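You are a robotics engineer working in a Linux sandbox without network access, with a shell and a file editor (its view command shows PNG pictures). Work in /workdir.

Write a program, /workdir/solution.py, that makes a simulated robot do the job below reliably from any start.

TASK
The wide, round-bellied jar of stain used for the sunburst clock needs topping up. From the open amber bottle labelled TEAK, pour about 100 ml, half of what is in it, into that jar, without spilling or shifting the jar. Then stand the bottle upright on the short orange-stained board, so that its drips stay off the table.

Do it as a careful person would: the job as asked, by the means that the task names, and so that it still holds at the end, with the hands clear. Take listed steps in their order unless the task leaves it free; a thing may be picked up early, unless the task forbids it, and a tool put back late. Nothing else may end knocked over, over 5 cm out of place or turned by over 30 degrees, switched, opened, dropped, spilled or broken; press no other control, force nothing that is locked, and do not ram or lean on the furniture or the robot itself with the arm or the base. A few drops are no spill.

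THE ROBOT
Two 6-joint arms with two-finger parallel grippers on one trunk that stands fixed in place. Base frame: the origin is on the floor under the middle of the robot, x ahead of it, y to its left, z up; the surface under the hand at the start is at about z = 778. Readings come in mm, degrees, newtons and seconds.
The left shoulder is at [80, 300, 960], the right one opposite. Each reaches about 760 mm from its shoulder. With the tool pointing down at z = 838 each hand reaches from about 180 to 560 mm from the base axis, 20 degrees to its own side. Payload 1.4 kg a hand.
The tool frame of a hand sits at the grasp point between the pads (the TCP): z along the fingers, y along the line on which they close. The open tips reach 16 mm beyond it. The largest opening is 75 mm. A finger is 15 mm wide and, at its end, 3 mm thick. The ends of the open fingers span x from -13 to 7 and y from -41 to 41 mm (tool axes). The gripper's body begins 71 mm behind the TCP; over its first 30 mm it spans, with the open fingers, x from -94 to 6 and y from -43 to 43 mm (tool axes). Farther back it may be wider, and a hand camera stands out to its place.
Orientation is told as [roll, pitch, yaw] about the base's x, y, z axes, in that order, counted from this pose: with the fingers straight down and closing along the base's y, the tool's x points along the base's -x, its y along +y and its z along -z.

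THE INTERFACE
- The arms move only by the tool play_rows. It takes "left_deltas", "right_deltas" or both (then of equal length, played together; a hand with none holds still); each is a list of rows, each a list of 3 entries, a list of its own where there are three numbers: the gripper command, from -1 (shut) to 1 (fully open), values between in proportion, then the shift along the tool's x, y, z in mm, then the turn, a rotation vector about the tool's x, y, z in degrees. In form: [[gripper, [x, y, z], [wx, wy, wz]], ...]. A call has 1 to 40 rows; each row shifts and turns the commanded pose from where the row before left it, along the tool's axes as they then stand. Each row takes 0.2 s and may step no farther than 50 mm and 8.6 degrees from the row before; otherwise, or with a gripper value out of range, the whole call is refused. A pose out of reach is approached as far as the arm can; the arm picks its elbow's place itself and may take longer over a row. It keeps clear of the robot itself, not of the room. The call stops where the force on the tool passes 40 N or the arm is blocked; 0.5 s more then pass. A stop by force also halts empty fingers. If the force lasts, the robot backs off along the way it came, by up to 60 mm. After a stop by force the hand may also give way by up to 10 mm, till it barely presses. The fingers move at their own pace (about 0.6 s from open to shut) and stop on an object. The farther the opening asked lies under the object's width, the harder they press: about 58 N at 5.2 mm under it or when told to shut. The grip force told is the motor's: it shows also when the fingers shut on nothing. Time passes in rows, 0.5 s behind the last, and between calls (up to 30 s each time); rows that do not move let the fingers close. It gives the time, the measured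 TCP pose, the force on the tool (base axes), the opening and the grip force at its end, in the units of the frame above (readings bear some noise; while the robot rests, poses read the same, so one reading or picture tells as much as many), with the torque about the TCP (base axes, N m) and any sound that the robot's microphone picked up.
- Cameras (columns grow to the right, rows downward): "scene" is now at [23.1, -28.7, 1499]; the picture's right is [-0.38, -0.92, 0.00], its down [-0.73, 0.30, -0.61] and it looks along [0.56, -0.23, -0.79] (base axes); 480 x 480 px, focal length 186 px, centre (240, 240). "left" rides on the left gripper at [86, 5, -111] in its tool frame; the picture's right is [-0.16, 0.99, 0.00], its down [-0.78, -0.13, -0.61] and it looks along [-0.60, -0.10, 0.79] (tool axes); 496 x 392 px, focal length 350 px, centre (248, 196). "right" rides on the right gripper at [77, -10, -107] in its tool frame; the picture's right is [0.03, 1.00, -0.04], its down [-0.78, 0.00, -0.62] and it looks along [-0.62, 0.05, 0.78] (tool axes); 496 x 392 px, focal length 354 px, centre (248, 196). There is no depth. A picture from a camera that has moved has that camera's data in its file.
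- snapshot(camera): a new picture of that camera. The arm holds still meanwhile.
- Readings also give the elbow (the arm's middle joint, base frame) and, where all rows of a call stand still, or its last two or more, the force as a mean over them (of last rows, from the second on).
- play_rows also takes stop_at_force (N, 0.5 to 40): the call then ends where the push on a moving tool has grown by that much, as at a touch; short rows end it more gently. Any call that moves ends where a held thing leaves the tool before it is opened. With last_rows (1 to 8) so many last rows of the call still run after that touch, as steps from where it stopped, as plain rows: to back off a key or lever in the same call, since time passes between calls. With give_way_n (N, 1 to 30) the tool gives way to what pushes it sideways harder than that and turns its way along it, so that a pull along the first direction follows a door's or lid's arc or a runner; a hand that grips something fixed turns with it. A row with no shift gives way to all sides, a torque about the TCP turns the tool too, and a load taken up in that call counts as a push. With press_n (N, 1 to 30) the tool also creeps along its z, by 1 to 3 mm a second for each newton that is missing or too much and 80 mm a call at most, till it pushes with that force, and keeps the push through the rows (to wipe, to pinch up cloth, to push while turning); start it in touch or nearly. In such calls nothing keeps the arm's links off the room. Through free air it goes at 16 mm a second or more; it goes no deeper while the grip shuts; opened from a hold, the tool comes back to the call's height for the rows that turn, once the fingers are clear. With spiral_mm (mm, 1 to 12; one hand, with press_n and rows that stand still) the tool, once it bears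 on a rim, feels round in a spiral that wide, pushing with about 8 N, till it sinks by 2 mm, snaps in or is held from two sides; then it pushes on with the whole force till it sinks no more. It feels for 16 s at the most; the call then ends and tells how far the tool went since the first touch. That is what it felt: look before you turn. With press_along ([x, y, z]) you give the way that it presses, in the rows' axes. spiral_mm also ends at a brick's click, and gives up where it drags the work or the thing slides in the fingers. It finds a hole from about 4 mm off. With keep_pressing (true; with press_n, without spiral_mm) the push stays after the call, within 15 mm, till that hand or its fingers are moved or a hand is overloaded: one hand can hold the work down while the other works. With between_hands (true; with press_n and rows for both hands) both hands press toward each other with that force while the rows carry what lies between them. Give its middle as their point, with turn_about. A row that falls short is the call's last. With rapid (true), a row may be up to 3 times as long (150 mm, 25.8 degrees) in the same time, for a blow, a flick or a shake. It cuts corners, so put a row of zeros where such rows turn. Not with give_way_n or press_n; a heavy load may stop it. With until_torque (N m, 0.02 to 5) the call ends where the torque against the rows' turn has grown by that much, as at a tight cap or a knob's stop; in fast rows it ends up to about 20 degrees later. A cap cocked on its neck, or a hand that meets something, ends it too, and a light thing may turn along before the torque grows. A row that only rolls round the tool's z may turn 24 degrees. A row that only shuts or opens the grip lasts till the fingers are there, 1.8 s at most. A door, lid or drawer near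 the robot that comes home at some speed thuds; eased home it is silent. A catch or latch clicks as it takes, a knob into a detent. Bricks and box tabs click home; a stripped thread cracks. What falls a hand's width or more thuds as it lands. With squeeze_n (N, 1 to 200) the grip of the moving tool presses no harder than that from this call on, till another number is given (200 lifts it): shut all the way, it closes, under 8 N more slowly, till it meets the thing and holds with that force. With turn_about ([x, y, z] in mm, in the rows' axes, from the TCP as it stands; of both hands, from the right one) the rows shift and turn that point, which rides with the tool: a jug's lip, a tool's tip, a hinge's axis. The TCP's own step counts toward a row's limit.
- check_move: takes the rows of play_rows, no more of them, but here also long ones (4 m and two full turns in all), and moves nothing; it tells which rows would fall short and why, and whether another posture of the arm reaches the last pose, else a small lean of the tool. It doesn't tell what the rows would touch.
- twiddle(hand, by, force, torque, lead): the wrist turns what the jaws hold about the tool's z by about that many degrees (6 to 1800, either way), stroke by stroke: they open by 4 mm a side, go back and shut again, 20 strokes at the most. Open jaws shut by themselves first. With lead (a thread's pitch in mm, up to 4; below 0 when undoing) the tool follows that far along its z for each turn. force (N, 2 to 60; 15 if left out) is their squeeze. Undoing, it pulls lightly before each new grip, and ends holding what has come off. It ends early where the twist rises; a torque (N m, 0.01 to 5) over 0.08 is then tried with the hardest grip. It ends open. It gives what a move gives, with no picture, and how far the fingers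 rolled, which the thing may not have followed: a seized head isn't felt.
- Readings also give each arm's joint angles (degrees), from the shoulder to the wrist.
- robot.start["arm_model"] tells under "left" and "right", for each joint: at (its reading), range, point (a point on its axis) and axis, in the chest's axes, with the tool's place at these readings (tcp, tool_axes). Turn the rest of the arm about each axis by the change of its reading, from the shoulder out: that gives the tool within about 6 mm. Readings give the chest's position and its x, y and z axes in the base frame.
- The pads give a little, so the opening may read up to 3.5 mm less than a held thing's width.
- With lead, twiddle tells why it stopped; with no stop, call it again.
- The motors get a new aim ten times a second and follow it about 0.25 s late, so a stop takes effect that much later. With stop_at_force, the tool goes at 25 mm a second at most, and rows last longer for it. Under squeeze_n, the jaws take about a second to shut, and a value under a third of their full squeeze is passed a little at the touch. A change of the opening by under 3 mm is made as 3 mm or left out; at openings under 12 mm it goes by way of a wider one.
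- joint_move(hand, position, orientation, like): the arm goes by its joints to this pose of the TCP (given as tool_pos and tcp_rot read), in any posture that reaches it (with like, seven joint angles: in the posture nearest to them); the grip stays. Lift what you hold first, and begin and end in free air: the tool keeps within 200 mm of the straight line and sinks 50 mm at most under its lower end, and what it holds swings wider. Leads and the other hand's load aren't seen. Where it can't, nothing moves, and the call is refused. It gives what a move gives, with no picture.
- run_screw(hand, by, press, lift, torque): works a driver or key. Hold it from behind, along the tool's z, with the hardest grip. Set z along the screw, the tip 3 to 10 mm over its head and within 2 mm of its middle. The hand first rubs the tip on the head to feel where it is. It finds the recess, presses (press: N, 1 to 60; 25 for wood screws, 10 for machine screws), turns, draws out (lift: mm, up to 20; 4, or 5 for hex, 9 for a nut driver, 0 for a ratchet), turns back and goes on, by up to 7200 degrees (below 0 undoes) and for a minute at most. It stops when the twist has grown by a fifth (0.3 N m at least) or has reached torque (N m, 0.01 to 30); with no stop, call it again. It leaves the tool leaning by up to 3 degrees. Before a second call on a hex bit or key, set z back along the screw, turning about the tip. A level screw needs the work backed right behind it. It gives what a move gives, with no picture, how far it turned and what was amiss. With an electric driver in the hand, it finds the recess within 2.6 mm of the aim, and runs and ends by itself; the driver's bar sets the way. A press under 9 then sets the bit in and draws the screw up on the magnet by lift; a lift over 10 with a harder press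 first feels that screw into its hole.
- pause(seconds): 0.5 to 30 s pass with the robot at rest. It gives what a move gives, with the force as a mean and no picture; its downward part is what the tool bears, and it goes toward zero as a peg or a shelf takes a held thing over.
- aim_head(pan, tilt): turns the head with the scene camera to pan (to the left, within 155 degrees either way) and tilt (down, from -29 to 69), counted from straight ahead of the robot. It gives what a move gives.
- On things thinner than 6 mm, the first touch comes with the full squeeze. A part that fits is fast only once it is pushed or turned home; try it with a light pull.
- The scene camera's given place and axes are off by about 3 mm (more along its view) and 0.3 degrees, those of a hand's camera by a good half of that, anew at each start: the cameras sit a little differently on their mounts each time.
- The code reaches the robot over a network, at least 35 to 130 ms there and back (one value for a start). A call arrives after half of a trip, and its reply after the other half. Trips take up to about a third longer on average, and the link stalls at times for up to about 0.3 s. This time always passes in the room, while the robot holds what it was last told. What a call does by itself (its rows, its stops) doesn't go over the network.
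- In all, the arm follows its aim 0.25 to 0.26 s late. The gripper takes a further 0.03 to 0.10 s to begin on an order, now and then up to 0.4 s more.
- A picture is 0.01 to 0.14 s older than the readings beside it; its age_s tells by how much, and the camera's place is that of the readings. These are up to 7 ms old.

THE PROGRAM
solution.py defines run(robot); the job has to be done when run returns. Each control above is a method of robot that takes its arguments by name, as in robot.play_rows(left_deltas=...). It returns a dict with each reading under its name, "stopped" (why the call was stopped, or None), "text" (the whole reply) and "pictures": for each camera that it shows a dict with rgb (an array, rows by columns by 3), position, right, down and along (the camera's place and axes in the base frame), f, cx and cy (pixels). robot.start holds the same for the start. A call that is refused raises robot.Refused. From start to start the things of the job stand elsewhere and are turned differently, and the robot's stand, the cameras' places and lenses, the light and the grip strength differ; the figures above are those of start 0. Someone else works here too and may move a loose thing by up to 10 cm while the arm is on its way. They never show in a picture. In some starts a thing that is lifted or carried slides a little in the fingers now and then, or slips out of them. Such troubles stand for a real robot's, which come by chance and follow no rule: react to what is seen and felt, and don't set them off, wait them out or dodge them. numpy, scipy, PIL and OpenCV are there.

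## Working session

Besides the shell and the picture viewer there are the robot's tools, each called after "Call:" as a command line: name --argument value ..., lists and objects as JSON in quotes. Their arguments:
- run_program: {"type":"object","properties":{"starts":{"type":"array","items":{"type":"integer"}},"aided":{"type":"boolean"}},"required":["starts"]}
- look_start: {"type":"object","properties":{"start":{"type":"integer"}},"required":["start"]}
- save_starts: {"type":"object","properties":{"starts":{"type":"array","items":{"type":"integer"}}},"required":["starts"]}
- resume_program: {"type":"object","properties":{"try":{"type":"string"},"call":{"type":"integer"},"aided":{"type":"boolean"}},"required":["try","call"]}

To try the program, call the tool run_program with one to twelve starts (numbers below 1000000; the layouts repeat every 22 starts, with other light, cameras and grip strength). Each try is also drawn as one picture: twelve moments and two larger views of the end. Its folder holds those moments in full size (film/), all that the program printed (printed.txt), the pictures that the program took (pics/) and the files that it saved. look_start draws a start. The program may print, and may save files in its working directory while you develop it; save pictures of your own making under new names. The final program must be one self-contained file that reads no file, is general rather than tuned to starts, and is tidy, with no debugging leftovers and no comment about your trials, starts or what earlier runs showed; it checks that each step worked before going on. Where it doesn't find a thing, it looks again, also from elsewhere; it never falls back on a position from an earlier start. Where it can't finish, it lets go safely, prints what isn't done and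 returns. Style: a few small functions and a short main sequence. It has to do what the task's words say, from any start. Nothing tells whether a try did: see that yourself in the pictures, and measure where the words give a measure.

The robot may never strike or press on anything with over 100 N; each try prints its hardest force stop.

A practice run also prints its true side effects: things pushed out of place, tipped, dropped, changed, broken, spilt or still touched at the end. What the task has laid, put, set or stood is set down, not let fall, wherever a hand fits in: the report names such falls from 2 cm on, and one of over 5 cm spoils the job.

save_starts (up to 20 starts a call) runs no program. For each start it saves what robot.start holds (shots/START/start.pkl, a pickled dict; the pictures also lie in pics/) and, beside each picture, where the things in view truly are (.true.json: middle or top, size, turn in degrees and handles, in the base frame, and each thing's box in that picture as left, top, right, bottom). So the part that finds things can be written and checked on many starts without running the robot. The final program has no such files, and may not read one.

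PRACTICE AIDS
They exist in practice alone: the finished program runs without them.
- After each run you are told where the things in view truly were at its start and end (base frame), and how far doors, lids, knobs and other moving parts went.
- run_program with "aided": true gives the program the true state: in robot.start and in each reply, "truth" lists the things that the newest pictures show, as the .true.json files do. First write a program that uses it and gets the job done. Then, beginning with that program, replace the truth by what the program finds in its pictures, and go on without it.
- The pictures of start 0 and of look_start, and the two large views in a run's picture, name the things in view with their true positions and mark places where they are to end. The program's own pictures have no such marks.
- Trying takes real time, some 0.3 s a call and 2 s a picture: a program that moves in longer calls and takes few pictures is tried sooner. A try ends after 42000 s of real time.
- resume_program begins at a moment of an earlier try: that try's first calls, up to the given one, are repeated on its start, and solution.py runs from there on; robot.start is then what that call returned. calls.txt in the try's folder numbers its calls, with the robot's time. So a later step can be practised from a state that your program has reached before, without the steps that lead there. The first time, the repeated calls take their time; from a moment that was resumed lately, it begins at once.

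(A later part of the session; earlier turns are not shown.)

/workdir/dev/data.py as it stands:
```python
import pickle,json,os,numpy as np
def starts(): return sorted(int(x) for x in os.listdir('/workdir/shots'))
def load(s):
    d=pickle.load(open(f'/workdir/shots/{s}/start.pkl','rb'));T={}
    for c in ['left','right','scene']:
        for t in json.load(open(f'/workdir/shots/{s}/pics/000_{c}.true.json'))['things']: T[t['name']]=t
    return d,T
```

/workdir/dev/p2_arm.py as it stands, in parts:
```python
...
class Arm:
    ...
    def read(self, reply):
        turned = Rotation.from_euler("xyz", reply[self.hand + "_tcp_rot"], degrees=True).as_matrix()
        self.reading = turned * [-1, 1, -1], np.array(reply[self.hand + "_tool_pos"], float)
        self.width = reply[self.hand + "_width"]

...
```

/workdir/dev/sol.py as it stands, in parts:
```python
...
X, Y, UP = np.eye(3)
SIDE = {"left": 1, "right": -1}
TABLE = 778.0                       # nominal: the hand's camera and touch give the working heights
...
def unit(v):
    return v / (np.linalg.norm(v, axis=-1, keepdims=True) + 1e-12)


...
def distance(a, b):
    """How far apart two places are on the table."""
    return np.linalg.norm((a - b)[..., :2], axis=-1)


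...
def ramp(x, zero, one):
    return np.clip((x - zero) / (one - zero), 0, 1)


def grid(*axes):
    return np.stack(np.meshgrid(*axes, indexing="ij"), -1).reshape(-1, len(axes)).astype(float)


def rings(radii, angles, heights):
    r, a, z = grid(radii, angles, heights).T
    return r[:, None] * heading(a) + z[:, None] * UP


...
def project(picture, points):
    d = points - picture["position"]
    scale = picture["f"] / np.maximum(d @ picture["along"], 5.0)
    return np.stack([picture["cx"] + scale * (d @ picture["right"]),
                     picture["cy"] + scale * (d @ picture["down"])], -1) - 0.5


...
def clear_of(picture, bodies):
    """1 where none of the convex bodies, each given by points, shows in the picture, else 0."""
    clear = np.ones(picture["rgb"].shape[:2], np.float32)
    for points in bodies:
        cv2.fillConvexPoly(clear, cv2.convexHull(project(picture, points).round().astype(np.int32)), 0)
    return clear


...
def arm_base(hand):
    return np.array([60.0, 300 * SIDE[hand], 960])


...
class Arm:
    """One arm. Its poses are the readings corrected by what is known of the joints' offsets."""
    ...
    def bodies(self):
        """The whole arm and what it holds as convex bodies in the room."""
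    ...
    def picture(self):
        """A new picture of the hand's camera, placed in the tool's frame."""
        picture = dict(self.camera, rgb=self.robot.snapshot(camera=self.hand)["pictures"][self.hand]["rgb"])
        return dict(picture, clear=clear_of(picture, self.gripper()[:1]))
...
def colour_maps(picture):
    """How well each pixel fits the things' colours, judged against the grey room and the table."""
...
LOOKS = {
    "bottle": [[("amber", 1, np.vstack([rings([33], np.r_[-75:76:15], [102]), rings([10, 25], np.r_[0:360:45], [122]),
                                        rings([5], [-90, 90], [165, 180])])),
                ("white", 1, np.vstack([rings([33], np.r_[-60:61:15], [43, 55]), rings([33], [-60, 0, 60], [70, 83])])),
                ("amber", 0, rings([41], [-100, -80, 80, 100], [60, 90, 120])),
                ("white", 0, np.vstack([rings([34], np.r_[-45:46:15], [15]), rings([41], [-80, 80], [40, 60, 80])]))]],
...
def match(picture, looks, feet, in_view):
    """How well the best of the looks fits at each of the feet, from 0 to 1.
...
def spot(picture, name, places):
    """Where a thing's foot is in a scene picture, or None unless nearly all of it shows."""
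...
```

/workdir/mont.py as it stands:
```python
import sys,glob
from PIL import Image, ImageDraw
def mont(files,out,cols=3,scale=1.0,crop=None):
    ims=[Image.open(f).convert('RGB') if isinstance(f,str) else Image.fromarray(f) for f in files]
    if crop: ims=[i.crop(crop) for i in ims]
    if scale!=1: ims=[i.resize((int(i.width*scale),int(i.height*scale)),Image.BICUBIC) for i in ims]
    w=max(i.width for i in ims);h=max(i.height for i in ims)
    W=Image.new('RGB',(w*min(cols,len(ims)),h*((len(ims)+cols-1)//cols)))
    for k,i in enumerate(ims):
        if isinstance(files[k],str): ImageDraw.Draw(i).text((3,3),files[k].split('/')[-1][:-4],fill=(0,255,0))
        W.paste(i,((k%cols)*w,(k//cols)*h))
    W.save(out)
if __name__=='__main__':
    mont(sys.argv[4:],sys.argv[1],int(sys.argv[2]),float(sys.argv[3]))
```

```bash
cd /workdir/dev && cat > t16.py <<'E'
from sol import *
from data import *
import sys;sys.path.insert(0,'..')
from mont import mont
np.set_printoptions(precision=2,suppress=True,linewidth=200)
class Fake:
    def __init__(s,d): s.start=d
NAMES={'jar':'round stain jar','bottle':'teak stain bottle','board':'stained sample board'}
R=[]
def crop(p,f):
    u,v=project(p,f+80*UP).astype(int);return cv2.resize(np.pad(p['rgb'],((30,30),(30,30),(0,0)))[v+2:v+58,u+2:u+58],None,fx=3.5,fy=3.5,interpolation=cv2.INTER_CUBIC)
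for s in starts():
    d,T=load(s);arms=[Arm(Fake(d),h) for h in SIDE];p=d['pictures']['scene'];p=dict(p,maps=colour_maps(p),clear=clear_of(p,[b for a in arms for b in a.bodies()]))
    tr={n:np.r_[T[k]['centre'][:2],TABLE] for n,k in NAMES.items()}
    feet=grid(np.r_[-400:900:5],np.r_[-1150:1150:5],[TABLE]);feet = feet[np.min([distance(feet, arm_base(hand)) for hand in SIDE], 0) < 850];feet=feet[distance(feet,tr['jar'])>100]
    sc=np.concatenate([match(p,LOOKS['bottle'],f,1) for f in np.array_split(feet,10)]);near=distance(feet,tr['bottle'])<50
    a,b=feet[(sc*near).argmax()],feet[(sc*~near).argmax()]
    g=lambda f:np.array([match(p,[[part]],f[None],1)[0] for part in LOOKS['bottle'][0]])
    R.append((s,g(a),g(b),distance(b,tr['jar']),crop(p,a),crop(p,b)))
print('true',np.mean([r[1] for r in R],0),np.min([r[1] for r in R],0))
A=sorted(R,key=lambda r:r[1].prod())[:8];B=sorted(R,key=lambda r:-r[2].prod())[:16]
for r in A: print('low',r[0],r[1],r[1].prod().round(2))
for r in B: print('false',r[0],r[2],r[2].prod().round(2),r[3].round(),'true',r[1].prod().round(2))
mont([r[4] for r in A]+[r[4] for r in B[:8]]+[r[5] for r in B],'../v/a.png',8)
E
python3 t16.py
```

```text
true [0.85 0.68 0.84 0.98] [0.65 0.52 0.47 0.87]
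low 35 [0.83 0.78 0.47 0.97] 0.29
low 57 [0.81 0.69 0.58 0.98] 0.32
low 5 [0.89 0.54 0.77 0.89] 0.33
low 13 [0.83 0.66 0.63 0.96] 0.33
low 15 [0.73 0.6  0.78 1.  ] 0.34
low 37 [0.8  0.58 0.79 1.  ] 0.37
low 61 [0.82 0.65 0.7  0.99] 0.37
low 63 [0.85 0.52 0.85 1.  ] 0.38
false 15 [0.65 0.95 0.77 0.76] 0.36 109.0 true 0.34
false 37 [0.6  0.98 0.79 0.75] 0.35 114.0 true 0.37
false 59 [0.61 1.   0.81 0.67] 0.33 118.0 true 0.44
false 28 [0.84 0.95 0.66 0.6 ] 0.31 102.0 true 0.5
false 6 [0.81 0.94 0.64 0.61] 0.3 103.0 true 0.49
false 72 [0.79 0.95 0.54 0.7 ] 0.28 105.0 true 0.54
false 50 [0.71 0.88 0.63 0.65] 0.26 105.0 true 0.46
false 12 [0.36 1.   0.91 0.73] 0.24 140.0 true 0.5
false 56 [0.37 1.   0.96 0.66] 0.23 140.0 true 0.5
false 49 [0.47 1.   0.96 0.5 ] 0.23 147.0 true 0.38
false 34 [0.38 0.99 0.9  0.66] 0.22 135.0 true 0.47
false 69 [0.47 1.   0.94 0.48] 0.21 145.0 true 0.58
false 5 [0.42 1.   0.96 0.51] 0.21 144.0 true 0.33
false 43 [0.47 0.58 0.79 0.88] 0.19 567.0 true 0.54
false 3 [0.38 1.   0.96 0.51] 0.18 145.0 true 0.6
false 7 [0.5  0.43 0.94 0.87] 0.17 580.0 true 0.56
```

View /workdir/v/a.png

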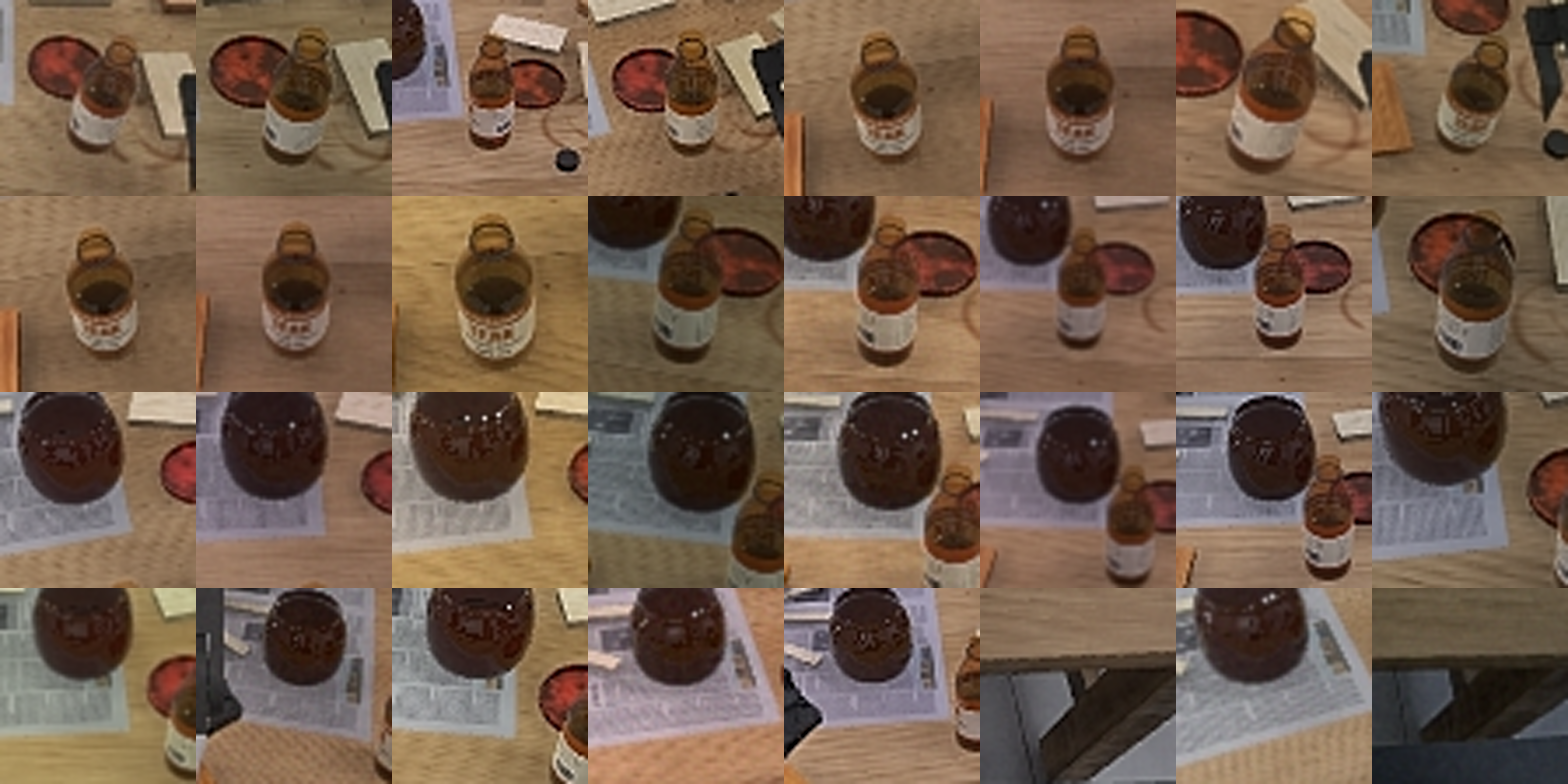

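```bash
cd /workdir/dev && cat > t17.py <<'E'
from sol import *
from data import *
from multiprocessing import Pool
np.set_printoptions(precision=2,suppress=True,linewidth=200)
class Fake:
    def __init__(s,d): s.start=d
NAMES={'jar':'round stain jar','bottle':'teak stain bottle','board':'stained sample board'}
def maps2(picture):
    rgb = picture["rgb"].astype(np.float32) + 1
    lit = rgb[rgb.sum(-1) > np.percentile(rgb.sum(-1), 35)]
    cast = np.median(lit / lit.mean(1, keepdims=True), 0)
    rgb, lit = rgb / cast, lit / cast
    wood = np.median(lit[lit[:, 0] / lit[:, 2] >= min(1.35, np.percentile(lit[:, 0] / lit[:, 2], 98))], 0)
    light = rgb[..., 0] / wood[0]
    warmth = np.log(rgb[..., 0] / rgb[..., 2]) / np.log(max(wood[0] / wood[2], 1.3))
    return dict(colour_maps(picture),dark=ramp(light,.85,.55),white2=ramp(warmth, 1.1, 0.55) * ramp(light, 0.4, 0.6),soft=0.6*ramp(warmth, 0.6, 1.4) * ramp(light, 0.95, 0.6))
A,B,C,D=LOOKS['bottle'][0]
B2=('white2',1,B[2]);C2=('soft',0,C[2])
dk=lambda z,r=33:('dark',1,rings([r],np.r_[-45:46:15],z))
D2=('white',0,rings([41], [-80, 80], [40, 60, 80]))
V={'old':[A,B,C,D],'dark18':[A,B,C,dk([18])],'dark14':[A,B,C,dk([14])],'dark18+D':[A,B,C,D,dk([18])],'w2':[A,B2,C,dk([18])],'w2soft':[A,B2,C2,dk([18])],'soft':[A,B,C2,dk([18])],'softD':[A,B,C2,D,dk([18])],'noC':[A,B,dk([18])]}
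def f(s):
    d,T=load(s);arms=[Arm(Fake(d),h) for h in SIDE];p=d['pictures']['scene'];p=dict(p,maps=maps2(p),clear=clear_of(p,[b for a in arms for b in a.bodies()]))
    tr={n:np.r_[T[k]['centre'][:2],TABLE] for n,k in NAMES.items()}
    feet=grid(np.r_[-400:900:5],np.r_[-1150:1150:5],[TABLE]);feet = feet[np.min([distance(feet, arm_base(hand)) for hand in SIDE], 0) < 850]
    pre=np.concatenate([match(p,[[A]],f,1) for f in np.array_split(feet,10)]);feet=feet[pre>.25];o=[]
    near=distance(feet,tr['bottle'])<50;bo=spot(p,'board',tr);ja=spot(p,'jar',tr)
    for n,l in V.items():
        sc=match(p,[l],feet,1);a=feet[(sc*near).argmax()];ff=a+grid(range(-6,7),range(-6,7),[0]);s2=match(p,[l],ff,1);a=ff[s2.argmax()]
        u=unit((a-p['position'])*[1,1,0]);e=a-tr['bottle']
        o.append([s2.max(),(sc*~near).max(),e@u,e@np.cross(UP,u),np.nan if bo is None else distance(bo-e,tr['board']),distance(ja-e,tr['jar'])])
    return o
R=np.array(Pool(4).map(f,starts()))
for i,n in enumerate(V):
    r=R[:,i];print(n.ljust(9),'true',np.percentile(r[:,0],[0,10,50]),'false',np.percentile(r[:,1],[50,90,100]),'min ratio %.2f'%(r[:,0]/r[:,1]).min(),'err',r[:,2:4].mean(0),r[:,2:4].std(0),'board/jar',np.nanmean(r[:,4:],0),np.nanmax(r[:,4:],0))
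E
nproc; time python3 t17.py
```

```text
2
old       true [0.31 0.39 0.5 ] false [0.15 0.3  0.36] min ratio 1.01 err [ 1.55 -0.41] [4.85 3.55] board/jar [2.93 4.69] [ 7.51 14.93]
dark18    true [0.29 0.34 0.47] false [0.19 0.34 0.51] min ratio 0.86 err [ 1.24 -0.13] [4.93 3.4 ] board/jar [2.77 4.37] [ 7.52 14.93]
dark14    true [0.29 0.34 0.47] false [0.19 0.34 0.51] min ratio 0.84 err [2.44 0.06] [4.85 3.85] board/jar [2.5  4.68] [ 6.41 15.91]
dark18+D  true [0.29 0.33 0.47] false [0.13 0.15 0.19] min ratio 1.94 err [ 1.25 -0.23] [4.96 3.36] board/jar [2.76 4.41] [ 7.52 14.93]
w2        true [0.37 0.48 0.62] false [0.19 0.34 0.51] min ratio 1.18 err [ 0.86 -0.09] [4.81 3.28] board/jar [2.91 4.44] [ 7.94 14.93]
w2soft    true [0.45 0.55 0.68] false [0.2  0.35 0.51] min ratio 1.34 err [ 1.05 -0.28] [4.79 3.39] board/jar [2.8  4.39] [ 6.57 14.93]
soft      true [0.3  0.4  0.52] false [0.2  0.35 0.51] min ratio 0.97 err [ 1.44 -0.09] [4.9  3.36] board/jar [2.6  4.31] [ 6.39 14.93]
softD     true [0.3  0.4  0.51] false [0.13 0.16 0.21] min ratio 2.39 err [ 1.31 -0.18] [4.88 3.3 ] board/jar [2.63 4.4 ] [ 6.39 14.93]
noC       true [0.31 0.44 0.59] false [0.22 0.37 0.51] min ratio 1.15 err [ 1.76 -0.2 ] [5.11 3.36] board/jar [2.58 4.44] [ 6.39 15.91]
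real	0m16.816s
user	0m31.320s
sys	0m1.605s
```

```bash
cd /workdir/dev && python3 - <<'E'
s=open('t17.py').read()
i=s.index("V={");j=s.index('\n',i)
s=s[:i]+"mr=('maroon',1,dk([16])[2]);V={'dark+D':[A,B,C,D,dk([16])],'w2':[A,B2,C,D,dk([16])],'w2soft':[A,B2,C2,D,dk([16])],'w2noC':[A,B2,D,dk([16])],'w2w2noC':[A,B2,('white2',0,D[2]),dk([16])],'w2mar':[A,B2,('white2',0,D[2]),mr],'w2w2C':[A,B2,C,('white2',0,D[2]),dk([16])],}"+s[j:]
open('t17.py','w').write(s)
E
python3 t17.py
```

```text
dark+D    true [0.29 0.33 0.47] false [0.13 0.15 0.19] min ratio 1.91 err [ 1.86 -0.23] [4.65 3.51] board/jar [2.59 4.63] [ 6.41 14.93]
w2        true [0.35 0.47 0.61] false [0.13 0.15 0.19] min ratio 2.33 err [ 1.33 -0.35] [4.79 3.46] board/jar [2.85 4.52] [ 7.52 14.93]
w2soft    true [0.45 0.52 0.66] false [0.13 0.16 0.21] min ratio 3.19 err [ 1.53 -0.29] [4.84 3.35] board/jar [2.69 4.48] [ 6.39 15.91]
w2noC     true [0.47 0.6  0.75] false [0.14 0.19 0.24] min ratio 2.86 err [ 1.71 -0.28] [5.02 3.27] board/jar [2.58 4.55] [ 6.73 15.91]
w2w2noC   true [0.45 0.58 0.7 ] false [0.14 0.19 0.24] min ratio 2.68 err [ 1.81 -0.31] [5.08 3.26] board/jar [2.61 4.52] [ 6.73 15.91]
w2mar     true [0.03 0.16 0.53] false [0.08 0.12 0.23] min ratio 0.46 err [ 2.34 -0.91] [6.   5.91] board/jar [3.6  5.61] [35.72 34.44]
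w2w2C     true [0.33 0.45 0.58] false [0.13 0.15 0.18] min ratio 2.24 err [ 1.46 -0.22] [4.73 3.38] board/jar [2.79 4.58] [ 6.93 14.93]
```

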